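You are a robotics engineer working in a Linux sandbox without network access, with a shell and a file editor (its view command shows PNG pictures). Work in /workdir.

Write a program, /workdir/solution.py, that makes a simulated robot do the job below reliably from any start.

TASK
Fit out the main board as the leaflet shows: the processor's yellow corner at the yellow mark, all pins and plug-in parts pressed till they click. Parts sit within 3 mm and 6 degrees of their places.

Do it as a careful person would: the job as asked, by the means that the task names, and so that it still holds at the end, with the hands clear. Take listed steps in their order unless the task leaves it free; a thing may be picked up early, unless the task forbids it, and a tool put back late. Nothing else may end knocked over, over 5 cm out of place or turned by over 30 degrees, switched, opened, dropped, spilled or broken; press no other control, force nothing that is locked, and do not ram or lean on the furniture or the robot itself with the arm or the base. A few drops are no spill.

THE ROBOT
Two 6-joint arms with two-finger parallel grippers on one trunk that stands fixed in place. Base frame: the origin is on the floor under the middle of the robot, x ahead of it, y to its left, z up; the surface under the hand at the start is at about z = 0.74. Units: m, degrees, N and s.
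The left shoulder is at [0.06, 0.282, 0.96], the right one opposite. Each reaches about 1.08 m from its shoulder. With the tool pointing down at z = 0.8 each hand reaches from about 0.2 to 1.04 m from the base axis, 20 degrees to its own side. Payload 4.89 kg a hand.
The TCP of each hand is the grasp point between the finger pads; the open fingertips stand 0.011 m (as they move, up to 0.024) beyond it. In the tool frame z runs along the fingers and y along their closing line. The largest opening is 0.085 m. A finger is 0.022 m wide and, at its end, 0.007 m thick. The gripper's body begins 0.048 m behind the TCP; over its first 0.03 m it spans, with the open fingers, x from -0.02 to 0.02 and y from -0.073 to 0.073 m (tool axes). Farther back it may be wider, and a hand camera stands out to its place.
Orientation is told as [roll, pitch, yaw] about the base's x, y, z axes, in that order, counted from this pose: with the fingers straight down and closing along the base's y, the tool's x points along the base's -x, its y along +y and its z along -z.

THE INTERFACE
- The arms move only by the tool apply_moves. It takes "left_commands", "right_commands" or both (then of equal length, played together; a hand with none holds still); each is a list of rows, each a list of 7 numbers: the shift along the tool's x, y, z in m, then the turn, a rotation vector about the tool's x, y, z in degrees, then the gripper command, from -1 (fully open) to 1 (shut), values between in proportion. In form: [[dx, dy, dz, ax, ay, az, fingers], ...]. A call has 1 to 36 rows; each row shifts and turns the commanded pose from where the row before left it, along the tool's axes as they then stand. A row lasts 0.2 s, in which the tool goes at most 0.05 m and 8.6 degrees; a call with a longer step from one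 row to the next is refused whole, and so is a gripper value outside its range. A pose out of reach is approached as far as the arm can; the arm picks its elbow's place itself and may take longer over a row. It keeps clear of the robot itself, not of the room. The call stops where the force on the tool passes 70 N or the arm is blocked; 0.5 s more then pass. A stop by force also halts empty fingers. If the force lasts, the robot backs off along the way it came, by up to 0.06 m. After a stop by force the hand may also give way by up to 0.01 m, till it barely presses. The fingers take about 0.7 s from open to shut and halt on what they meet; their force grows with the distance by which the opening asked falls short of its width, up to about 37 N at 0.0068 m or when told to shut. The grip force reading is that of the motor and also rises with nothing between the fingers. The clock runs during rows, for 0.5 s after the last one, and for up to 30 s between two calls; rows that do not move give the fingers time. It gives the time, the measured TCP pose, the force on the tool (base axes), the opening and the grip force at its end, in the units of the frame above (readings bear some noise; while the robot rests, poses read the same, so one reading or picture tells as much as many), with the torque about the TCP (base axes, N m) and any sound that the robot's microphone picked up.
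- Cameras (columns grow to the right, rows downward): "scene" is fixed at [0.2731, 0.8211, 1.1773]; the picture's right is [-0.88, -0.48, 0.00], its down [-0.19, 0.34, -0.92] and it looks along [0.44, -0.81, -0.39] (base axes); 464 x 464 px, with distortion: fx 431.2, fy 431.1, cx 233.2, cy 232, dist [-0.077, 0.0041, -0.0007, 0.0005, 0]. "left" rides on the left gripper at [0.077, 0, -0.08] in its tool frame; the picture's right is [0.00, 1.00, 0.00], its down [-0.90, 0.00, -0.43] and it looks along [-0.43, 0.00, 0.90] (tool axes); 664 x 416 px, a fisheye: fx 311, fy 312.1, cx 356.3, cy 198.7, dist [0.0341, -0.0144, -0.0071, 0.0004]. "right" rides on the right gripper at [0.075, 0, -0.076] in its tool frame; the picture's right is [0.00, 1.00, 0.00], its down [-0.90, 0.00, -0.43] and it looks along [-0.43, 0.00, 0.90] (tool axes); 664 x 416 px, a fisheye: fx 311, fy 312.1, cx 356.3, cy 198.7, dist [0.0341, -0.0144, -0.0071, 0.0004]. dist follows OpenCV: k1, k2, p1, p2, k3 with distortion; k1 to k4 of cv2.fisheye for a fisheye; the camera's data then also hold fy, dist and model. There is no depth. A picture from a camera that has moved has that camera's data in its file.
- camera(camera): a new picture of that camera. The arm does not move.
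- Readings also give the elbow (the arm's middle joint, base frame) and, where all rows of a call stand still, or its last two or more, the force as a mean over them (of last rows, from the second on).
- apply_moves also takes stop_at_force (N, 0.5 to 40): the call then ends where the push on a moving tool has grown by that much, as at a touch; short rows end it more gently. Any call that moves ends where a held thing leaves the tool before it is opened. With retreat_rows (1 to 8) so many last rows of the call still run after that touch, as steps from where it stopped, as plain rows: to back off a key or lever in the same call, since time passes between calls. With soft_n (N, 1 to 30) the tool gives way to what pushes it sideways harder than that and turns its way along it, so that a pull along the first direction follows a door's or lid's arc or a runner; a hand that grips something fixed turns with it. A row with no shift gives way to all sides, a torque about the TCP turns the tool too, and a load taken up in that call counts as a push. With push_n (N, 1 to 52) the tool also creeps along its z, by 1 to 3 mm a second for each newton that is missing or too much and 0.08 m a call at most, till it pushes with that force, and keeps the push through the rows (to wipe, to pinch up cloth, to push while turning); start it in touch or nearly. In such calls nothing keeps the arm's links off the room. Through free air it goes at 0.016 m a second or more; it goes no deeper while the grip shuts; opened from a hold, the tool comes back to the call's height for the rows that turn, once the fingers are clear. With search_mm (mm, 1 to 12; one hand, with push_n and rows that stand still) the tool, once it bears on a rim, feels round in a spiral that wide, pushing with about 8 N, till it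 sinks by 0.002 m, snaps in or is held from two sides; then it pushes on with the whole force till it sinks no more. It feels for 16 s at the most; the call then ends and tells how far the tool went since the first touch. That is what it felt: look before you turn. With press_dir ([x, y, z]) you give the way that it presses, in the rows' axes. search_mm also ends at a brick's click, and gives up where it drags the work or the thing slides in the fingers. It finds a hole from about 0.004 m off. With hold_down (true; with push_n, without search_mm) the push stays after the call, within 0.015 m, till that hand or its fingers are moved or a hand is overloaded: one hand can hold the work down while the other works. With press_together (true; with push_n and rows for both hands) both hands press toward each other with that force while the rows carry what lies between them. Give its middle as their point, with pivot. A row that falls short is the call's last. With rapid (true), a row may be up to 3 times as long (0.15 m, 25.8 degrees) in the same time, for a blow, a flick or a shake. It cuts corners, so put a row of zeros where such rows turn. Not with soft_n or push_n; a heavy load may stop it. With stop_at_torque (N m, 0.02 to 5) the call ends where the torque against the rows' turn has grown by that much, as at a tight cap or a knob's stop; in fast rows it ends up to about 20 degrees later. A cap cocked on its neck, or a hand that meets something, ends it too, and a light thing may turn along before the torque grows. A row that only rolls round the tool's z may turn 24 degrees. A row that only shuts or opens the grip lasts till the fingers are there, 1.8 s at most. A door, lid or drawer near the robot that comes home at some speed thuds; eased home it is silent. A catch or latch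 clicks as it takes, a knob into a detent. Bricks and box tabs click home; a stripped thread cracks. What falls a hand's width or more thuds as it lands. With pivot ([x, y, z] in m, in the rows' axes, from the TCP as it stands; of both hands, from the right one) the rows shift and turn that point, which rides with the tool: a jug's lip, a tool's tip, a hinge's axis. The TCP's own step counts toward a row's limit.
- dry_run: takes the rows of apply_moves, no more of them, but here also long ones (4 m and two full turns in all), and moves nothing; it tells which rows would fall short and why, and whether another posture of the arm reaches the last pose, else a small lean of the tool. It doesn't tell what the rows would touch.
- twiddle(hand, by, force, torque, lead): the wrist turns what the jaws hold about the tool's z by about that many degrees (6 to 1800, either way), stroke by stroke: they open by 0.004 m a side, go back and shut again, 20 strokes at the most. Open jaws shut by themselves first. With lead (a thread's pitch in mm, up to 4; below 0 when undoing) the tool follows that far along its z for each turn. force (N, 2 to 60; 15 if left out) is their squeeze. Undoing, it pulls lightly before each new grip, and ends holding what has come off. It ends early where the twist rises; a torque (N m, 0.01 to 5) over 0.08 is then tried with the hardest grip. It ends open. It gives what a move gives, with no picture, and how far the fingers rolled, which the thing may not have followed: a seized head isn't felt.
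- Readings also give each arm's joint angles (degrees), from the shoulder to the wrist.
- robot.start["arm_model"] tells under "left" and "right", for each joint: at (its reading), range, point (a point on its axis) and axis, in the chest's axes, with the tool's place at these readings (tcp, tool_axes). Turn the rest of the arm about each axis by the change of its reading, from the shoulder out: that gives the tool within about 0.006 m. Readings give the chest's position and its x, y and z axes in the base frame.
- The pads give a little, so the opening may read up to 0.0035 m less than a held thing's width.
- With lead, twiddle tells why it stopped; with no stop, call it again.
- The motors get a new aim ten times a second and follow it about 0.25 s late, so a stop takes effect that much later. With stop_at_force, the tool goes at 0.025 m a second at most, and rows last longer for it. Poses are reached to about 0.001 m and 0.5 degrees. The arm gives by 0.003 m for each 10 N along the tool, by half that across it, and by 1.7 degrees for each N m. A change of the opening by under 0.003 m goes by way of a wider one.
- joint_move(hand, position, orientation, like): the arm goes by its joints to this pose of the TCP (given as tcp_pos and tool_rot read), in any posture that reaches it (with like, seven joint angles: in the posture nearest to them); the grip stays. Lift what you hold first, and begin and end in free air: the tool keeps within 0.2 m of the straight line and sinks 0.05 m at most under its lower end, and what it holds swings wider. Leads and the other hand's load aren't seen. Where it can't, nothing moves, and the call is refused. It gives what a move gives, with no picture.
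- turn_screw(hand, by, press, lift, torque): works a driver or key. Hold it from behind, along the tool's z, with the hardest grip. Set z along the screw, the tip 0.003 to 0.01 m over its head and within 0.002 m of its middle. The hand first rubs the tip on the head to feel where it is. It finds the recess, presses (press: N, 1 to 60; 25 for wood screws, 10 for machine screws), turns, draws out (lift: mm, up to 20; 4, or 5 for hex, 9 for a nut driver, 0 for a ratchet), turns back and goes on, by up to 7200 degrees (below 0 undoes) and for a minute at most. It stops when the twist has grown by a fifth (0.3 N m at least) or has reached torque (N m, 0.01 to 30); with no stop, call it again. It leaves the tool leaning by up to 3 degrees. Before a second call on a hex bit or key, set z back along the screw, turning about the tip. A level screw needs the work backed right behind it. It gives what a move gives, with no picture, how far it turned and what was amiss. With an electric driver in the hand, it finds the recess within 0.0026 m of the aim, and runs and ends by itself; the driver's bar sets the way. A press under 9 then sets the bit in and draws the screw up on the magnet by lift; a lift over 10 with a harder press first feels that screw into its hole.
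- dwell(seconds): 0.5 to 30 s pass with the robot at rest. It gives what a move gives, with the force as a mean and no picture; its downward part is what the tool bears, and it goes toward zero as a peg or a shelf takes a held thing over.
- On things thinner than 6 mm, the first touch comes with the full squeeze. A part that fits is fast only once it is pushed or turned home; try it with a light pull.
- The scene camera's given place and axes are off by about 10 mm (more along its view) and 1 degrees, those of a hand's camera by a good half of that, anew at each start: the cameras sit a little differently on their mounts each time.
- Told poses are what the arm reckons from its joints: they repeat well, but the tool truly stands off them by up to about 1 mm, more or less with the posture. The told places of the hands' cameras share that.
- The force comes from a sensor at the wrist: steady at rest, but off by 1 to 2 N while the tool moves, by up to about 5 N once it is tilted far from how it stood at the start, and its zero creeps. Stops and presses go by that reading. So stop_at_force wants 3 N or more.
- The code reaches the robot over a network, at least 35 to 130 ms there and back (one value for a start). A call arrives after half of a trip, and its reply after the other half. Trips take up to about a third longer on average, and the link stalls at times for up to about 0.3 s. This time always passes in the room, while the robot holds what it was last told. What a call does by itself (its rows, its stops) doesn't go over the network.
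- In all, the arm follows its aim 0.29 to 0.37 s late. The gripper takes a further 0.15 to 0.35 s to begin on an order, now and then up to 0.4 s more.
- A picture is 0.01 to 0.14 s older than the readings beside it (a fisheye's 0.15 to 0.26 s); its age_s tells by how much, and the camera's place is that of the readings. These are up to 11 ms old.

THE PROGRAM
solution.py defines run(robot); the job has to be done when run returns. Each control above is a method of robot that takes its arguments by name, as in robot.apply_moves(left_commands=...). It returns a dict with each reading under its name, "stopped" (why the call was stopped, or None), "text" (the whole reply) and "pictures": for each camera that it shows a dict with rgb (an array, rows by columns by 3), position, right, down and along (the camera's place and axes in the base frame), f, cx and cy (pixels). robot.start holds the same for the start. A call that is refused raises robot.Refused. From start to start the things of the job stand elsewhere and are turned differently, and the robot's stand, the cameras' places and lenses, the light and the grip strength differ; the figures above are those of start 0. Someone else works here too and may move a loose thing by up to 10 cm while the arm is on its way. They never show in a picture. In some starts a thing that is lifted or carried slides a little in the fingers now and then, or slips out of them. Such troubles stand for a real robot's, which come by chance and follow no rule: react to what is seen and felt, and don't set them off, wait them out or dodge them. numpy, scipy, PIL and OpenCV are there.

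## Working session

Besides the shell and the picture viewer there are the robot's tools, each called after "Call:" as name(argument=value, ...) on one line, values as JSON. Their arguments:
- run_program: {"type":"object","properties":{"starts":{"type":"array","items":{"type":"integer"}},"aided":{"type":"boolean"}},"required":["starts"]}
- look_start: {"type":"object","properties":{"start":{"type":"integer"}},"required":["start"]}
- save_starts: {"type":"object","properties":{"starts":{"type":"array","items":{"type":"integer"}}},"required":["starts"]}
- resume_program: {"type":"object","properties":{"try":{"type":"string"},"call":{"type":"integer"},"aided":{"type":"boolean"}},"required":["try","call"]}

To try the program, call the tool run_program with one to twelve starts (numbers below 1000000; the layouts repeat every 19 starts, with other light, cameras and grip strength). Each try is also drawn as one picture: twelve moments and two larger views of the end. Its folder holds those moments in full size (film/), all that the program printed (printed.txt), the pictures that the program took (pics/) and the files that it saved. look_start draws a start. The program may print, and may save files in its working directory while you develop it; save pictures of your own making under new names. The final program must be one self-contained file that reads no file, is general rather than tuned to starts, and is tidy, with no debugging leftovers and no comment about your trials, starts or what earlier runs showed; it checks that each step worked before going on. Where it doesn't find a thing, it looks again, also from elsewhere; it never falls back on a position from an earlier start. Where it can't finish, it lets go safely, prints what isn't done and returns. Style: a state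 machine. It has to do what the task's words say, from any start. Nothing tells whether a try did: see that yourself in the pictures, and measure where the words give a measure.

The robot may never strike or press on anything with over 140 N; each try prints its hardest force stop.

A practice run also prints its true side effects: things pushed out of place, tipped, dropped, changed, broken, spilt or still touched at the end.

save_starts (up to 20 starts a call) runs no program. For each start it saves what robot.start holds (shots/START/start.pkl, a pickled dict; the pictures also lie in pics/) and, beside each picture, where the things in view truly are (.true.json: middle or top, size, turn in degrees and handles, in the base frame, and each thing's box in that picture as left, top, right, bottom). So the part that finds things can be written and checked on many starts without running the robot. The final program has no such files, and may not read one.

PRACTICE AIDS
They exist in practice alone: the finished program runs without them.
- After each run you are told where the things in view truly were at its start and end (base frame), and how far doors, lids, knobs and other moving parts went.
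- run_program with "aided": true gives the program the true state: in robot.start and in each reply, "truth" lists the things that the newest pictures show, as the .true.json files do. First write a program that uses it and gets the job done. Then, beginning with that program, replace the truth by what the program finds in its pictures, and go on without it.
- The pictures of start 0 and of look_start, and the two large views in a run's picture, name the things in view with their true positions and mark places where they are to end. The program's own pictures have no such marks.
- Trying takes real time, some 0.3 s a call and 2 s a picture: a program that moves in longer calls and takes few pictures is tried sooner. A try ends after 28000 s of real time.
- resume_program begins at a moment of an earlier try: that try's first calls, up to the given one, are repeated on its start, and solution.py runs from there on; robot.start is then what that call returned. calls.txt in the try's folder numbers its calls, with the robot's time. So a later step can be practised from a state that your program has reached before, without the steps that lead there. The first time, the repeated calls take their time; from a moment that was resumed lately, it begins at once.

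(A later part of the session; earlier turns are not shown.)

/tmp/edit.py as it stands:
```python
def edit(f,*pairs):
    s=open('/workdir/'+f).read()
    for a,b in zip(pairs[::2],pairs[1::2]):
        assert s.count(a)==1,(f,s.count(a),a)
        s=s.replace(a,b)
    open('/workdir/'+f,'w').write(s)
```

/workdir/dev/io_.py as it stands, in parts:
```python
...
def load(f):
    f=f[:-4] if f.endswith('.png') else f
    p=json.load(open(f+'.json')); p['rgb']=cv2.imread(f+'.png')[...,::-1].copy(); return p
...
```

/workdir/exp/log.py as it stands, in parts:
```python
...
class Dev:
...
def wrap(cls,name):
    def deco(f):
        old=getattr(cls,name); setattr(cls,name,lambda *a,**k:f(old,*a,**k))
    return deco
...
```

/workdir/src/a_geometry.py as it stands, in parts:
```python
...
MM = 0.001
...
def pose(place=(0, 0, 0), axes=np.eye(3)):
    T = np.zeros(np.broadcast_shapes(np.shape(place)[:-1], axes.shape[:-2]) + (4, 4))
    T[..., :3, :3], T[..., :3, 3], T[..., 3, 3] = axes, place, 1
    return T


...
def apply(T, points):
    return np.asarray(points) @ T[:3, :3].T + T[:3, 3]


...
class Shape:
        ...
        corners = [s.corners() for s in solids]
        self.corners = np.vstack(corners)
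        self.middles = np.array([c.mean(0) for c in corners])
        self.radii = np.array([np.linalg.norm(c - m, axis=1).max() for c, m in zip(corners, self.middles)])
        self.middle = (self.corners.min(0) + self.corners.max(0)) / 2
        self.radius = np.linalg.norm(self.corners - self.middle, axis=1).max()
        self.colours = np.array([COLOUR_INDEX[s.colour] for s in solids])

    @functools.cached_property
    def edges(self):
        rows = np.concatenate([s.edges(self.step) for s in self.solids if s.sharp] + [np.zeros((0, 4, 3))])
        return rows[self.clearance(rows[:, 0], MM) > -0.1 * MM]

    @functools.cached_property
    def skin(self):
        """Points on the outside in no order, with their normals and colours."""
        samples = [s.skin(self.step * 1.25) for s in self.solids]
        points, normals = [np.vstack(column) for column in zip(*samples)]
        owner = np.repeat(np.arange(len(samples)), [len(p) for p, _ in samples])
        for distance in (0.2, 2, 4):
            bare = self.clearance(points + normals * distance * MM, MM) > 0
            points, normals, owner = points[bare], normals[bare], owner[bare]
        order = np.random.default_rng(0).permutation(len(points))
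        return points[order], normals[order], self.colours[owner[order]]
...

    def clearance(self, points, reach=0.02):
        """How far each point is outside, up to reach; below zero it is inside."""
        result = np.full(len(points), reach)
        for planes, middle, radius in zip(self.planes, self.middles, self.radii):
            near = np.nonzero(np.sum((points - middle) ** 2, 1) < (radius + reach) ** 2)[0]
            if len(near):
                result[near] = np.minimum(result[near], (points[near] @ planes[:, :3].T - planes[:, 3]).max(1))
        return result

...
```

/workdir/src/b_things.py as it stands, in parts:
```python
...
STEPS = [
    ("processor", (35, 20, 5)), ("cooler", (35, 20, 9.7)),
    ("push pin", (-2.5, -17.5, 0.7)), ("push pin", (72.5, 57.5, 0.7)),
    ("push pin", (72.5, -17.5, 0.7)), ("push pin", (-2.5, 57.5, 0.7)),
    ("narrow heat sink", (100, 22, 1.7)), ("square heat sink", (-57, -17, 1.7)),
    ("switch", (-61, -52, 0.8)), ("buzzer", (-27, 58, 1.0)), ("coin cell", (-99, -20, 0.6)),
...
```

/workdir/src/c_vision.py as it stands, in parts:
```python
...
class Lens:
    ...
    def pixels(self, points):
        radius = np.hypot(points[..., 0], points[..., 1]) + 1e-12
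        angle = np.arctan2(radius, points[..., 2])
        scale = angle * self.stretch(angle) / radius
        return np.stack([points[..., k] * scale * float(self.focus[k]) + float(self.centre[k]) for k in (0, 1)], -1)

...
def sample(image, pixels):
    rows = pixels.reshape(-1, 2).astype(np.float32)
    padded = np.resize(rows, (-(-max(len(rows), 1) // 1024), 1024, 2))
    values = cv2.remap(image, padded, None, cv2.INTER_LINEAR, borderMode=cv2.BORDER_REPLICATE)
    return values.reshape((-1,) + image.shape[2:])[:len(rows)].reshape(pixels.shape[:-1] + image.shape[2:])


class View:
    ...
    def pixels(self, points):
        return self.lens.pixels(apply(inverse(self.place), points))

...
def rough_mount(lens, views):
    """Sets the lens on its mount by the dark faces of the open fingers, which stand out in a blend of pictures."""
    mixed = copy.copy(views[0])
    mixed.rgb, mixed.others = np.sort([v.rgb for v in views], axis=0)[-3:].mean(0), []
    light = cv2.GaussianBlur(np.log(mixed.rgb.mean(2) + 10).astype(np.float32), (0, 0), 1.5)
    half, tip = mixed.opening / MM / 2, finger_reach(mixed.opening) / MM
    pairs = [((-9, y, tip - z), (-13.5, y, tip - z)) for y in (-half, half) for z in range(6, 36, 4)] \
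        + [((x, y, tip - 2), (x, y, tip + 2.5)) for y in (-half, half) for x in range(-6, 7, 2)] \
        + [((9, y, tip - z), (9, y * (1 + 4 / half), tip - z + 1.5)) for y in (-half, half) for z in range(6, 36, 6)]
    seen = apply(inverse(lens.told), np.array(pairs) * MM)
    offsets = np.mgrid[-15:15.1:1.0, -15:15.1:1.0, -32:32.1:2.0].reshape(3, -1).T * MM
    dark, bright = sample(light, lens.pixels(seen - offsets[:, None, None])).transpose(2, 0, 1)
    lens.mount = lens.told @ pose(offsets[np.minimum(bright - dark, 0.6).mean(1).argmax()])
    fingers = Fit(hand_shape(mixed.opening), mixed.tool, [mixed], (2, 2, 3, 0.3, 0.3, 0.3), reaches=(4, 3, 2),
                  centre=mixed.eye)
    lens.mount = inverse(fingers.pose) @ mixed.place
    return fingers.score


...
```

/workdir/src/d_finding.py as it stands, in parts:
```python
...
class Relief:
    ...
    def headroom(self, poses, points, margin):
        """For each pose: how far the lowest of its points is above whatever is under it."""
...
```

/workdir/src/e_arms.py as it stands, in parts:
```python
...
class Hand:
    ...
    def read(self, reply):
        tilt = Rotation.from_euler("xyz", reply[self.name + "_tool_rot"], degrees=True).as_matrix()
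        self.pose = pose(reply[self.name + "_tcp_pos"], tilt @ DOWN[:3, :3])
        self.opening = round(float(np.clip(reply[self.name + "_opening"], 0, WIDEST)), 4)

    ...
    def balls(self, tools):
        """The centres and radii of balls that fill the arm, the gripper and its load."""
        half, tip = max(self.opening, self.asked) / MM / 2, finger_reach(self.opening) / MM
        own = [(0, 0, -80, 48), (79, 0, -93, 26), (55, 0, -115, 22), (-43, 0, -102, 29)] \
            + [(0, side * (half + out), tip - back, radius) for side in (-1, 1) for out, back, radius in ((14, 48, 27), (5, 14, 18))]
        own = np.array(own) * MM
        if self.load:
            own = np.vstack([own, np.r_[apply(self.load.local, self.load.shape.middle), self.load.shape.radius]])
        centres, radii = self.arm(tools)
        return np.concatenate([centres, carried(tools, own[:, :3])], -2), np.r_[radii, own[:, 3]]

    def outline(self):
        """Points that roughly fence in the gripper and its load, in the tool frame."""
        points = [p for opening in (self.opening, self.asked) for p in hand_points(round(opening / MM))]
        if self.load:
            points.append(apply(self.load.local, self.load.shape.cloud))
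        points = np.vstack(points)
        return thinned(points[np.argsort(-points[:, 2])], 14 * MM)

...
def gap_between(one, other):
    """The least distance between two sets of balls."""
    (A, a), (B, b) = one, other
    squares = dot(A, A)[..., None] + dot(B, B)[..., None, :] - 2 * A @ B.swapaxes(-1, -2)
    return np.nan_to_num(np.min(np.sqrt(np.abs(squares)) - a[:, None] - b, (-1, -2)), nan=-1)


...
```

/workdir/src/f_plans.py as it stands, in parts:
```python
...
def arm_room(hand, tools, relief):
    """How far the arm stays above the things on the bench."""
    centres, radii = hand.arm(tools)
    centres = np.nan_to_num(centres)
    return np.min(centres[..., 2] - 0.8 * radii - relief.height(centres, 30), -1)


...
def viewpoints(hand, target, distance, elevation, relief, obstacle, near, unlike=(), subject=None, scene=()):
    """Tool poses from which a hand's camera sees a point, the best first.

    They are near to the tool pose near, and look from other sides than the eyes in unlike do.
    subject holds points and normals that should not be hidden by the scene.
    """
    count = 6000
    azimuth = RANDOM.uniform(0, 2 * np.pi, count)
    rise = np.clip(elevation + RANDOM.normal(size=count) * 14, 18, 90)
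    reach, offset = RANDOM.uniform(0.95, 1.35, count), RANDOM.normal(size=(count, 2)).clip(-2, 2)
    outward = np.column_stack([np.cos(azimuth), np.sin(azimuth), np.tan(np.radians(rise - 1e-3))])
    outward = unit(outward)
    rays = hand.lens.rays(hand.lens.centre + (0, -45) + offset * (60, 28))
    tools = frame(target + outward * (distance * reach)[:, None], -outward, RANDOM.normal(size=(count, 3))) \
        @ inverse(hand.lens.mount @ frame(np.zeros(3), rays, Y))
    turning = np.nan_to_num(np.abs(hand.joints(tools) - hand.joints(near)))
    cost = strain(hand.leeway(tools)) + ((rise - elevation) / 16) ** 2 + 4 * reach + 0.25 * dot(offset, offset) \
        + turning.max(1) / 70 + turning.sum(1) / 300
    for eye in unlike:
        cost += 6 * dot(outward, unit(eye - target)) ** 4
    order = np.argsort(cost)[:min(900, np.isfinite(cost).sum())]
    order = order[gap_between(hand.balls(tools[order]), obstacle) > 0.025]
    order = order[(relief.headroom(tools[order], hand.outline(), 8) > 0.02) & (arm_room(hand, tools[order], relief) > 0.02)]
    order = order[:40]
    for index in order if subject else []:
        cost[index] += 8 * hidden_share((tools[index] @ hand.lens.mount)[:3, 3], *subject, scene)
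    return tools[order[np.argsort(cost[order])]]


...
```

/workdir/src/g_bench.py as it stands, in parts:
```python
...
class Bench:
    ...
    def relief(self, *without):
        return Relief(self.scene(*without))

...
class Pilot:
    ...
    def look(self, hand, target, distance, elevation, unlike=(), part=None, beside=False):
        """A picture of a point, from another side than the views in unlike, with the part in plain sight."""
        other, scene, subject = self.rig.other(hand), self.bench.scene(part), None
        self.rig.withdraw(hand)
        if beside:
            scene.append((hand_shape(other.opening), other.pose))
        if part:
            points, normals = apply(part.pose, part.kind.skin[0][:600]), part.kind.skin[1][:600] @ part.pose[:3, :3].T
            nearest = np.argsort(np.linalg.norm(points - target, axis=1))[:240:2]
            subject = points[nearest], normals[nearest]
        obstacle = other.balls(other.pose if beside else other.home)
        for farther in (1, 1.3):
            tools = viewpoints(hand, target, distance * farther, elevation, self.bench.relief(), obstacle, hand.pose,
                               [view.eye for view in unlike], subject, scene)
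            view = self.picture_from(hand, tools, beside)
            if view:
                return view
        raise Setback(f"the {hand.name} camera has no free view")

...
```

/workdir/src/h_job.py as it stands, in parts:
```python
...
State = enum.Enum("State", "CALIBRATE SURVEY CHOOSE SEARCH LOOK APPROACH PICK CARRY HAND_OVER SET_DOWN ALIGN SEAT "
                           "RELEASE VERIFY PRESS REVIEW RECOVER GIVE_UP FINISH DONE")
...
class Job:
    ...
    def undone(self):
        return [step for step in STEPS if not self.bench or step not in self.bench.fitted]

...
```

```bash
cd /workdir; cat exp/log.py dev/mock.py dev/build.py dev/edit.py; ls exp dev runs | head -120
```

```text
import os,pickle,time,traceback,resource
class Dev:
    out=None; clock=0.0; calls=0; events=[]; job=None; truth=None; crops=[]
def P(*a): print('%7.1f #%d'%(Dev.clock,Dev.calls),*a,file=Dev.out,flush=True)
def f1(v): return '('+' '.join('%.1f'%x for x in np.ravel(v))+')'
def d6(A,B,c=None):
    c=A[:3,3] if c is None else c; t=twist_between(A,B,c); return f1(t[:3]*1e3)+f1(np.degrees(t[3:]))
def shape_name(sh):
    for n,k in PARTS.items():
        if k.shape is sh: return n
    for n,s in dict(ROOM=ROOM,LEAFLET=LEAFLET,BOARD=BOARD,T0=TRAYS[0],T1=TRAYS[1]).items():
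        if s is sh: return n
    return 2*(sh.solids[0].span[0]+0.1*MM)
def named(sc): return [(shape_name(s),T) for s,T in sc]
def vrec(v): return dict(call=v.call,hand=v.hand,tool=v.tool,opening=v.opening,others=named(v.others),mount=v.lens.mount)
def gdesc(g,T):
    t=T@g['tool']; tip=apply(g['tool'],(0,0,finger_reach(g['width'])))*1e3
    return 'w%.0f tip(%.0f,%.0f,%.0f) t%.0f g%.1f s%.1f c%.1f'%(g['width']*1e3,*tip,np.degrees(np.arccos(min(1,-t[2,2]))),g['gap']*1e3,g['shortfall']*1e3,g['cost'])
class Tap:
    def __init__(s,r): s.r=r; s.start=r.start; s.Refused=r.Refused
    def apply_moves(s,**k):
        Dev.calls+=1; r=s.r.apply_moves(**k); Dev.clock=r['clock']; Dev.last=r; return r
    def camera(s,**k):
        Dev.calls+=1; r=s.r.camera(**k); Dev.truth=r.get('truth'); return r
def wrap(cls,name):
    def deco(f):
        old=getattr(cls,name); setattr(cls,name,lambda *a,**k:f(old,*a,**k))
    return deco
@wrap(Rig,'picture')
def _(old,rig,hand):
    v=old(rig,hand); v.call=Dev.calls; v.hand=hand.name; return v
@wrap(Rig,'send')
def _(old,rig,hand,rows,**o):
    a=hand.pose; op=hand.opening; st=old(rig,hand,rows,**o); heard=re.findall(r'heard:.*',Dev.last['text']); t=Dev.job.task
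    if st or heard or o or abs(op-hand.opening)>0.0003:
        w=''
        if t.part is not None and t.step[1] and Dev.job.calibrated and hand.load and o: w='at '+d6(Dev.job.target,t.part.pose)
        P('    ',hand.name[0],len(rows),{k:v for k,v in o.items() if k!='press_dir'},'moved',f1((hand.pose-a)[:3,3]*1e3),w,'F',f1(Dev.last[hand.name+'_contact_force']),'op %.1f/%.1f'%(hand.opening*1e3,hand.asked*1e3),(st or '')[:150].replace('the force on the tool changed by as much as was asked','TOUCH').replace('; the commanded pose is now the measured one',''),heard or '')
    return st
@wrap(Rig,'move')
def _(old,rig,hand,way,*a,**k):
    old(rig,hand,way,*a,**k)
    if distance_between(hand.pose,way[-1])>0.002: P('     off by',d6(way[-1],hand.pose))
def event(tag,part,views,T,before,**k):
    b=Dev.job.bench; sc=b.scene(part)
    f=Fit(part.shape,T,views,(1e-3,)*6,sc,(2,))
    Dev.events.append(dict(tag=tag,name=part.kind.name,pose=T,before=before,views=[vrec(v) for v in views],scene=named(sc),clock=Dev.clock,calls=Dev.calls,score=f.score,**k))
    tr=''
    if Dev.truth:
        c=apply(T,part.shape.middle); n={'cooler':'finned cooler','switch':'start button block','buzzer':'beeper'}.get(part.kind.name,part.kind.name); L=[t for t in Dev.truth if t['name']==n and 'centre' in t]
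        if L: t=min(L,key=lambda t:np.linalg.norm(c-t['centre'])); tr=' truth%s tilt %.0f/%s'%(f1((t['centre']-c)*1e3),np.degrees(np.arccos(min(1,T[2,2]))),t.get('tilt'))
    return 'ev%d score %.2f/%.0f%s'%(len(Dev.events)-1,f.score,f.seen,tr)
@wrap(Bench,'sight')
def _(old,b,part,views):
    A=part.pose; ok=old(b,part,views); P('   sight',ok,'held' if part.base else '',d6(A,part.pose,apply(A,part.shape.middle)),event('sight',part,views,part.pose,A,ok=ok)); return ok
@wrap(Bench,'seek')
def _(old,b,kind,views,c):
    p=old(b,kind,views,c); P('   seek',f1(c*1e3),p and (f1(p.middle*1e3),event('seek',p,views,p.pose,p.pose))); return p
@wrap(Bench,'anchor')
def _(old,b,views,c):
    A=b.board.pose; r=old(b,views,c); P('   anchor',d6(A,b.board.pose,c),[d6(v.tool,w.tool,c) for v in views for w in r if w.call==v.call],'elev',[int(np.degrees(np.arcsin(unit(v.eye-c)[2]))) for v in views],'dist',[int(1e3*np.linalg.norm(v.eye-c)) for v in views]); return r
@wrap(Bench,'measure_load')
def _(old,b,hand,views):
    p=hand.load; A=p.pose; ok=old(b,hand,views); P('   load',ok,d6(A,p.pose),event('load',p,views,p.pose,A,ok=ok,tool=hand.pose,opening=hand.opening)); return ok
@wrap(Bench,'measure_fitted')
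def _(old,b,part,seat,views):
    f=old(b,part,seat,views); x=misplacement(part.kind,f.pose,seat); P('   fitted',part.kind.name,'beside %.1f height %.1f tilt %.1f'%(x[0]*1e3,x[1]*1e3,x[2]),d6(seat,f.pose),event('fitted',part,views,f.pose,seat)); return f
@wrap(Bench,'take_stock')
def _(old,b,views,wanted):
    old(b,views,wanted); P('   stock',len(views),'views; missing',[n for n in set(wanted) if len(b.loose(PARTS[n]))<wanted.count(n)],'mounts',[d6(h.lens.told,h.lens.mount) for h in Dev.job.rig.hands])
    Dev.events.append(dict(tag='stock',views=[vrec(v) for v in views],scene=named(b.scene()),clock=Dev.clock,calls=Dev.calls))
@wrap(Job,'make_plan')
def _(old,j,hands):
    p=old(j,hands); P('   plan',p and '%s %.1f [%s]%s'%(p.hand.name,p.cost,gdesc(p.grip,j.task.part.pose),'' if p.taken is None else ' HO [%s]'%gdesc(p.taken,j.target))); return p
for _s in State:
    if _s is not State.DONE:
        def _w(old,j,_s=_s):
            P('==' if _s is State.CHOOSE else ' ',_s.name,j.setback if _s is State.RECOVER else '','%s cpu %.0f mem %.0f'%(j.undone[:1],time.process_time(),resource.getrusage(0).ru_maxrss/1e3) if _s is State.CHOOSE else gdesc(j.task.grip,j.target) if _s is State.ALIGN else gdesc(j.task.plan.taken,j.target) if _s is State.HAND_OVER else '')
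            if _s is State.CHOOSE: pickle.dump(Dev.events,open('events.pkl','wb'))
            r=old(j)
            if _s is State.GIVE_UP and j.calibrated and j.undone and j.task.step[1]:
                P('SKIPPED',j.task.step); STEPS.remove(j.task.step); return State.CHOOSE
            return r
        wrap(Job,_s.name.lower())(_w)
def run(robot):
    Dev.out=open('log.txt','w'); t0=time.time(); Dev.job=Job(Tap(robot))
    try: Dev.job.run()
    except Exception: P(traceback.format_exc()); print(traceback.format_exc()[-400:])
    pickle.dump(Dev.events,open('events.pkl','wb'))
    P('END real %.0f cpu %.0f mem %.0f'%(time.time()-t0,time.process_time(),resource.getrusage(resource.RUSAGE_SELF).ru_maxrss/1e3))
# kinematic stand-in for logic tests: python3 dev/mock.py LAYOUT [step indices to keep]
exec(open('/workdir/dev/lib.py').read())
for _f in sorted(glob.glob('/workdir/src/z_*.py')): exec(compile(open(_f).read(),_f,'exec'))
exec(compile(open('/workdir/exp/log.py').read(),'/workdir/exp/log.py','exec'))
class Mock:
    class Refused(Exception): pass
    def __init__(s,n):
        s.start=pickle.load(open(f'/workdir/shots/{n}/start.pkl','rb')); r=pickle.load(open(f'/workdir/dev/layout{n}.pkl','rb')); s.B=r['board']
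        s.fixed=[(ROOM,r['room']),(LEAFLET,r['leaflet']),(BOARD,s.B),(TRAYS[0],r['trays'][0]),(TRAYS[1],r['trays'][1])]; r0=Relief(s.fixed)
        s.parts=[[PARTS[k],settled(SHAPES[k],T[None],r0)[0] if k in('sound card','network card') else T,None] for k,T,m in r['parts'] if m>0.25]
        s.tool={h:toolpose(s.start,h) for h in('left','right')}; s.op={h:0.085 for h in s.tool}; s.lens={h:mklens(n,h) for h in s.tool}; s.clock=0; s.rng=np.random.default_rng(n)
        for l in s.lens.values(): l.mount=twisted(l.told,np.r_[s.rng.normal(size=3)*0.003,s.rng.normal(size=3)*0.005],l.told[:3,3])
        s.hold={h:None for h in s.tool}; s.snapped=set(); s.H={h:Hand(h,s.start) for h in s.tool}
    def apply_moves(s,stop_at_force=None,push_n=None,**k):
        h='left' if 'left_commands' in k else 'right'; rows=np.array(k[h+'_commands']); o='right' if h=='left' else 'left'; text=''; stopped=None; worst=1
        assert 1<=len(rows)<=36 and np.linalg.norm(rows[:,:3],axis=1).max()<=0.05 and np.linalg.norm(rows[:,3:6],axis=1).max()<=8.6
        if push_n: rows=np.array([[*np.array(k['press_dir'])*0.0005,0,0,0,rows[0,6]]]*30)
        for row in rows:
            s.clock+=0.2*(0.25 if push_n else 1); old=s.tool[h]; s.tool[h]=old@pose(row[:3],Rotation.from_rotvec(row[3:6],degrees=True).as_matrix()); ask=(1-row[6])/2*0.085; hold=s.hold[h]
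            if hold and ask>s.op[h]: s.hold[h]=hold=None
            if not hold:
                if ask<s.op[h]-1e-4:
                    for p in s.parts:
                        q=apply(inverse(s.tool[h])@p[1],p[0].shape.cloud); q=q[(np.abs(q[:,0])<0.0112)&(np.abs(q[:,1])<s.op[h]/2)&(q[:,2]<finger_reach(np.ptp(q[:,1]).clip(0,s.op[h]))+0.0002)&(q[:,2]>-0.02)]
                        if len(q)>2 and np.ptp(q[:,1])>ask:
                            ask=np.ptp(q[:,1]); s.hold[h]=hold=(p,shift(y=-1e3*(q[:,1].min()+q[:,1].max())/2)@inverse(s.tool[h])@p[1]); break
                s.op[h]=ask
            if hold and not (s.hold[o] and s.hold[o][0] is hold[0]):
                p=hold[0]; p[1]=s.tool[h]@hold[1]; foot=apply(inverse(s.B),p[1][:3,3])*1e3
                for st in STEPS:
                    if st[0]==p[0].name and np.linalg.norm(foot[:2]-st[1][:2])<1.5 and foot[2]<st[1][2] and (stop_at_force or push_n):
                        s.tool[h]=lifted(s.tool[h],(st[1][2]-foot[2])*MM); p[1]=s.tool[h]@hold[1]; stopped='touch' if stop_at_force else None
                        if p[0].push and st not in s.snapped: s.snapped.add(st); text='heard: snap'
                if stopped or text: break
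            if not push_n:
                pts=apply(s.tool[h],np.vstack(hand_points(round(s.op[h]/MM)))[::2]); sc=s.fixed+[(p[0].shape,p[1]) for p in s.parts if not(hold and p is hold[0])]+[(hand_shape(round(s.op[o],3)),s.tool[o])]
                if hold and not stop_at_force and np.linalg.norm(row[:3])>0.0085: pts=np.vstack([pts,apply(hold[0][1],hold[0][0].shape.cloud[::3])])
                for sh,T in sc:
                    if np.linalg.norm(apply(T,sh.middle)-s.tool[h][:3,3])<sh.radius+0.2:
                        c=sh.clearance(apply(inverse(T),pts),0.003).min()
                        if c<worst: worst=c; what=shape_name(sh)
                if s.H[h].leeway(s.tool[h])<-25: P('!!! out of reach',h,f1(s.H[h].joints(s.tool[h])))
        if worst<-0.0005: P('!!! COLLISION',h,what,'%.1f'%(worst*1e3),stop_at_force)
        s.clock+=0.5; r={'clock':s.clock,'stopped':stopped,'text':text}
        for h,T in s.tool.items(): r.update({h+'_tcp_pos':T[:3,3],h+'_tool_rot':Rotation.from_matrix(T[:3,:3]@DOWN[:3,:3].T).as_euler('xyz',degrees=True),h+'_opening':s.op[h],h+'_contact_force':np.zeros(3)})
        return r
    def camera(s,camera):
        l=s.lens[camera]; v=View(None,l,s.tool[camera],0); sc=s.fixed+[(p[0].shape,p[1]) for p in s.parts]+[(hand_shape(round(s.op[h],4)),T) for h,T in s.tool.items()]
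        k=1.6; W,H=int(664/k),int(416/k); g=np.dstack(np.meshgrid((np.arange(W)+.5)*664/W-.5,(np.arange(H)+.5)*416/H-.5)).reshape(-1,2); im=np.zeros((len(g),3)); rays=v.rays(g+s.rng.uniform(-.4,.4,g.shape))
        for a in range(0,len(g),12000):
            d,w,c,n=trace(sc,v.eye,rays[a:a+12000]); im[a:a+12000]=np.where((w>=0)[:,None],COLOURS[c]*(0.8+0.2*n[:,2:]+0.07*n[:,:1]+0.04*n[:,1:2]),90)
        im=cv2.GaussianBlur(cv2.resize(im.reshape(H,W,3).astype(np.float32),(664,416),interpolation=cv2.INTER_LINEAR),(0,0),0.4)+s.rng.normal(size=(416,664,1))*1.5
        rgb=im.clip(0,255).astype(np.uint8); cv2.imwrite('pics/%03d_%s.png'%(Dev.calls,camera),rgb[...,::-1]); return {'pictures':{camera:{'rgb':rgb}}}
n=int(sys.argv[1]); d=f'/workdir/runs/mock_start{n}'; os.makedirs(d+'/pics',exist_ok=True); os.chdir(d); m=Mock(n)
if sys.argv[2:]:
    keep=[STEPS[int(i)] for i in sys.argv[2:]]; STEPS[:]=keep
run(m)
import glob,sys
# python3 dev/build.py            -> final program from src/
# python3 dev/build.py exp/x.py   -> src (without z_) + experiment
fs=sorted(glob.glob('/workdir/src/[a-z]_*.py'))
if len(sys.argv)>1: fs=fs+sys.argv[1:]
open('/workdir/solution.py','w').write(''.join(open(f).read() for f in fs))
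compile(open('/workdir/solution.py').read(),'solution.py','exec'); print(len(open('/workdir/solution.py').readlines()),'lines')
def edit(f,*pairs):
    s=open('/workdir/'+f).read()
    for a,b in zip(pairs[::2],pairs[1::2]):
        assert s.count(a)==1,(f,s.count(a),a)
        s=s.replace(a,b)
    open('/workdir/'+f,'w').write(s)
dev:
ba.py
base.py
build.py
detect.py
edit.py
fitparts.py
io_.py
layout0.pkl
layout1.pkl
layout10.pkl
layout11.pkl
layout12.pkl
layout13.pkl
layout14.pkl
layout15.pkl
layout16.pkl
layout17.pkl
layout18.pkl
layout2.pkl
layout3.pkl
layout4.pkl
layout5.pkl
layout6.pkl
layout7.pkl
layout8.pkl
layout9.pkl
lib.py
mock.py
mounts.pkl
old_arms.py
ortho.py
par.sh
plans.py
truth.py

exp:
log.py
noise.py
phys.py
phys2.py
show.py
survey.py

runs:
002_start1
003_start0
004_start0
005_start6
005_start9
006_start6
007_start0
007_start1
007_start2
007_start3
007_start4
007_start5
007_start6
007_start7
007_start8
007_start9
008_start10
008_start11
008_start12
008_start13
008_start14
008_start15
008_start16
008_start17
008_start18
009_start1
009_start18
009_start4
009_start5
010_start1
010_start18
011_start1
012_start1
012_start18
mock_start1
mock_start5
mock_start8
```

```bash
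cd /workdir; cat > /tmp/e1.py <<'EOF'
exec(open('/workdir/dev/edit.py').read())
edit('src/c_vision.py','''    dark, bright = sample(light, lens.pixels(seen - offsets[:, None, None])).transpose(2, 0, 1)
    lens.mount = lens.told @ pose(offsets[np.minimum(bright - dark, 0.6).mean(1).argmax()])
''','''    contrast = [np.minimum(np.diff(sample(light, lens.pixels(seen - some[:, None, None]))), 0.6).mean((1, 2))
                for some in np.array_split(offsets, 30)]
    lens.mount = lens.told @ pose(offsets[np.concatenate(contrast).argmax()])
''')
edit('src/a_geometry.py','''    def clearance(self, points, reach=0.02):''','''    @functools.cached_property
    def balls(self):
        """The centres and radii of balls that cover the shape."""
        step = 18 * MM
        centres = self.middle + np.unique(np.round((self.cloud - self.middle) / step), axis=0) * step
        return centres, np.full(len(centres), 0.8 * step)

    def clearance(self, points, reach=0.02):''')
edit('src/e_arms.py','''            own = np.vstack([own, np.r_[apply(self.load.local, self.load.shape.middle), self.load.shape.radius]])
''','''            centres, radii = self.load.shape.balls
            own = np.vstack([own, np.column_stack([apply(self.load.local, centres), radii])])
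''')
edit('src/f_plans.py','''    order = np.argsort(cost)[:min(900, np.isfinite(cost).sum())]
    order = order[gap_between(hand.balls(tools[order]), obstacle) > 0.025]
    order = order[(relief.headroom(tools[order], hand.outline(), 8) > 0.02) & (arm_room(hand, tools[order], relief) > 0.02)]
    order = order[:40]
''','''    points, free = hand.outline(), []
    for some in np.array_split(np.argsort(cost), 30):
        some = some[np.isfinite(cost[some])]
        if len(free) < 40 and len(some):
            free += list(some[(gap_between(hand.balls(tools[some]), obstacle) > 0.022)
                              & (relief.headroom(tools[some], points, 8) > 0.02) & (arm_room(hand, tools[some], relief) > 0.02)])
    order = np.array(free[:40], int)
''')
edit('src/g_bench.py','for farther in (1, 1.3):','for farther in (1, 1.3, 1.7):')
EOF
python3 /tmp/e1.py; (timeout 300 python3 dev/mock.py 1 0 1 2 > /tmp/m1.txt 2>&1; cat /tmp/m1.txt; cut -c1-220 runs/mock_start1/log.txt)
```

```text
The board is fitted out.
    0.0 #0   CALIBRATE  
   35.6 #39      l 3 {} moved (0.0 0.0 0.0)  F (0.0 0.0 0.0) op 50.0/50.0  
   40.0 #42      l 3 {} moved (0.0 0.0 0.0)  F (0.0 0.0 0.0) op 20.0/20.0  
   51.0 #48      r 3 {} moved (0.0 0.0 0.0)  F (0.0 0.0 0.0) op 50.0/50.0  
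   55.4 #51      r 3 {} moved (0.0 0.0 0.0)  F (0.0 0.0 0.0) op 20.0/20.0  
   58.7 #53    stock 16 views; missing [] mounts ['(1.1 2.5 1.0)(-0.4 0.2 0.1)', '(-1.5 1.8 1.2)(0.1 -0.0 0.2)']
   58.7 #53 == CHOOSE  [('processor', (35, 20, 5))] cpu 28 mem 226
   58.7 #53   LOOK  
   58.7 #53    plan right 12.3 [w37 tip(0,-0,-1) t2 g6.5 s0.0 c4.0]
   62.4 #55   APPROACH  
   63.5 #56      r 3 {} moved (0.0 0.0 0.0)  F (0.0 0.0 0.0) op 50.5/50.5  
   67.8 #58    sight True held (-0.2 0.0 0.1)(0.5 -0.3 0.0) ev1 score 0.71/295
   67.8 #58    plan right 12.1 [w37 tip(0,-0,-1) t2 g6.5 s0.0 c3.8]
   67.8 #58   PICK  
   71.2 #60      r 7 {'stop_at_force': 5} moved (0.1 1.0 -26.0)  F (0.0 0.0 0.0) op 50.5/50.5  
   72.3 #61      r 3 {} moved (0.0 0.0 0.0)  F (0.0 0.0 0.0) op 37.5/0.0  
   74.0 #62   CARRY  
   74.0 #62   ALIGN  w37 tip(0,-0,-1) t0 g6.5 s3.6 c8.3
   83.5 #67    anchor (-0.0 -0.0 0.0)(0.0 0.0 0.1) ['(0.0 -0.0 0.9)(0.0 -0.2 0.0)', '(-0.0 -0.0 0.8)(0.0 -0.3 0.0)'] elev [54, 46] dist [129, 195]
   83.5 #67    load True (0.1 0.0 0.8)(-0.0 -0.7 -0.0) ev2 score 0.68/257
   83.5 #67   SEAT  
   85.0 #69 !!! COLLISION right BOARD -0.7 4
   86.7 #69      r 7 {'stop_at_force': 4} moved (0.0 -0.0 -7.0) at (-0.0 0.0 -0.0)(0.0 0.0 -0.0) F (0.0 0.0 0.0) op 37.5/0.0 touch 
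   88.7 #70      r 3 {'push_n': 4, 'soft_n': 1} moved (0.0 0.0 0.0) at (-0.0 0.0 -0.0)(0.0 0.0 -0.0) F (0.0 0.0 0.0) op 37.5/0.0  
   88.7 #70   RELEASE  
   89.8 #71      r 3 {} moved (0.0 0.0 0.0)  F (0.0 0.0 0.0) op 50.5/50.5  
   91.5 #72   VERIFY  
   91.5 #74    anchor (-0.0 -0.0 0.0)(0.0 0.0 0.0) ['(-0.0 0.0 0.9)(0.0 -0.2 0.0)', '(0.0 -0.1 0.9)(-0.0 -0.2 0.0)'] elev [59, 47] dist [144, 199]
   91.5 #74    fitted processor beside 0.1 height 0.2 tilt 0.7 (-0.1 -0.0 -0.1)(0.1 0.7 0.0) ev3 score 0.72/292
   91.5 #74 == CHOOSE  [('cooler', (35, 20, 9.7))] cpu 33 mem 226
   91.5 #74   LOOK  
   91.5 #74    plan right 2.8 [w50 tip(-0,-0,18) t5 g6.5 s0.0 c2.0]
   94.4 #76   APPROACH  
   95.5 #77      r 3 {} moved (0.0 0.0 0.0)  F (0.0 0.0 0.0) op 63.0/63.0  
   98.2 #79    sight True  (-0.2 -0.0 0.0)(-0.0 0.2 -0.0) ev4 score 0.68/1693
   98.2 #79    plan right 2.8 [w50 tip(-0,-0,18) t5 g6.5 s0.0 c1.9]
   98.2 #79   PICK  
  102.0 #81      r 9 {'stop_at_force': 5} moved (-0.0 3.1 -35.9)  F (0.0 0.0 0.0) op 63.0/63.0  
  103.1 #82      r 3 {} moved (0.0 0.0 0.0)  F (0.0 0.0 0.0) op 50.0/0.0  
  104.8 #83   CARRY  
  104.8 #83   ALIGN  w50 tip(0,0,18) t0 g6.5 s0.0 c0.9
  118.0 #89    anchor (0.0 0.0 0.0)(0.0 0.0 0.0) ['(0.0 -0.0 0.9)(-0.0 -0.2 -0.0)', '(-0.0 0.0 0.9)(0.0 -0.2 -0.0)'] elev [58, 28] dist [144, 170]
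  118.0 #89    load True (-0.1 0.1 0.9)(0.0 -0.1 0.0) ev5 score 0.70/1178
  118.0 #89   SEAT  
  121.4 #91      r 8 {'stop_at_force': 4} moved (0.0 -0.0 -9.3) at (-0.0 0.0 -0.0)(0.0 -0.0 -0.0) F (0.0 0.0 0.0) op 50.0/0.0 touch 
  123.4 #92      r 3 {'push_n': 4, 'soft_n': 1} moved (0.0 0.0 0.0) at (-0.0 0.0 -0.0)(0.0 -0.0 -0.0) F (0.0 0.0 0.0) op 50.0/0.0  
  123.4 #92   RELEASE  
  124.5 #93      r 3 {} moved (0.0 0.0 0.0)  F (0.0 0.0 0.0) op 63.0/63.0  
  126.4 #94   VERIFY  
  126.4 #96    anchor (-0.0 0.1 0.0)(0.0 0.0 -0.0) ['(-0.0 -0.0 0.9)(-0.0 -0.2 -0.0)', '(-0.0 0.1 0.9)(0.0 -0.3 -0.0)'] elev [63, 30] dist [166, 173]
  126.4 #96    fitted cooler beside 0.2 height -0.0 tilt 0.1 (0.1 -0.0 -0.1)(-0.0 -0.1 -0.0) ev6 score 0.70/1502
  126.4 #96 == CHOOSE  [('push pin', (-2.5, -17.5, 0.7))] cpu 41 mem 226
  126.4 #96   LOOK  
  126.4 #96    plan right 4.9 [w13 tip(-0,0,26) t1 g6.5 s0.0 c3.0]
  130.3 #98   APPROACH  
  131.4 #99      r 3 {} moved (0.0 0.0 0.0)  F (0.0 0.0 0.0) op 25.6/25.6  
  134.7 #101    sight True held (0.1 0.0 -0.1)(-0.3 0.1 1.3) ev7 score 0.54/106
  134.7 #101    plan right 4.9 [w13 tip(-0,0,26) t0 g6.5 s0.0 c3.0]
  134.7 #101   PICK  
  138.5 #103      r 9 {'stop_at_force': 5} moved (0.3 0.0 -36.0)  F (0.0 0.0 0.0) op 25.6/25.6  
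  139.6 #104      r 3 {} moved (0.0 0.0 0.0)  F (0.0 0.0 0.0) op 12.6/0.0  
  141.3 #105   CARRY  
  141.3 #105   ALIGN  w13 tip(0,0,26) t0 g6.5 s0.0 c1.9
  155.7 #111    anchor (0.0 -0.1 0.0)(0.0 0.0 0.0) ['(0.0 -0.0 0.7)(0.0 -0.3 0.0)', '(-0.0 -0.0 0.7)(0.1 -0.2 -0.0)'] elev [60, 25] dist [153, 191]
  155.7 #111    load True (0.0 -0.2 0.7)(-0.3 -0.4 0.0) ev8 score 0.46/69
  155.7 #111   SEAT  
  160.3 #113      r 14 {'stop_at_force': 4} moved (0.0 -0.0 -17.0) at (-0.0 -0.0 0.0)(0.0 0.0 -0.0) F (0.0 0.0 0.0) op 12.6/0.0 touch ['heard: snap']
  160.3 #113   RELEASE  
  161.4 #114      r 3 {} moved (0.0 0.0 0.0)  F (0.0 0.0 0.0) op 25.6/25.6  
  163.3 #115   VERIFY  
  163.3 #117    anchor (-0.0 -0.0 0.0)(0.0 0.0 0.0) ['(0.0 0.0 0.7)(0.1 -0.3 0.0)', '(-0.0 -0.0 0.7)(0.0 -0.3 0.0)'] elev [64, 26] dist [170, 194]
  163.3 #117    fitted push pin beside 0.4 height 0.0 tilt 0.7 (0.3 -0.3 -0.0)(-0.5 -0.4 -0.0) ev9 score 0.56/81
  163.3 #117 == CHOOSE  [] cpu 49 mem 231
  163.3 #117   REVIEW  
  187.3 #127    anchor (-0.1 -0.0 0.0)(0.0 0.0 -0.0) ['(0.0 -0.0 0.8)(0.1 -0.3 0.0)', '(0.1 -0.1 0.7)(0.0 -0.2 -0.0)', '(-0.2 -0.2 0.9)(-0.0 -0.2 -0.1)', '(0.0 -0.2 0.8)(-0.1 -0.3 0.0)'] elev [49, 49, 43, 48] dist [205, 
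  187.3 #127    fitted processor beside 0.0 height 0.0 tilt 0.0 (0.0 -0.0 0.0)(0.0 0.0 0.0) ev10 score 0.00/0
  187.3 #127    fitted cooler beside 0.1 height 0.0 tilt 0.0 (0.1 -0.0 -0.0)(-0.0 -0.0 -0.0) ev11 score 0.72/2997
  187.3 #127    fitted push pin beside 0.1 height 0.1 tilt 0.2 (0.1 0.1 0.1)(0.2 0.1 -0.0) ev12 score 0.54/164
  187.3 #127   FINISH  
  192.9 #129 END real 53 cpu 53 mem 231
```

```bash
cd /workdir; cat > exp/subset.py <<'EOF'
SUBSETS={1:[0,1,2,3],5:[0,1,2,3],3:[16,17],8:[17,16],16:[6,7,8,9],6:[6,7,8,9],0:[10,11,14],12:[12,13,15]}
_n=int(os.getcwd().split('start')[-1]); _keep=[STEPS[i] for i in SUBSETS[_n]]
STEPS[:]=_keep+[s for s in STEPS if s not in _keep]
@wrap(Job,'choose')
def _(old,j):
    if j.undone[0] not in _keep: pickle.dump(Dev.events,open('events.pkl','wb')); return State.FINISH
    return old(j)
EOF
python3 dev/build.py exp/log.py exp/subset.py
```

```text
2582 lines
```

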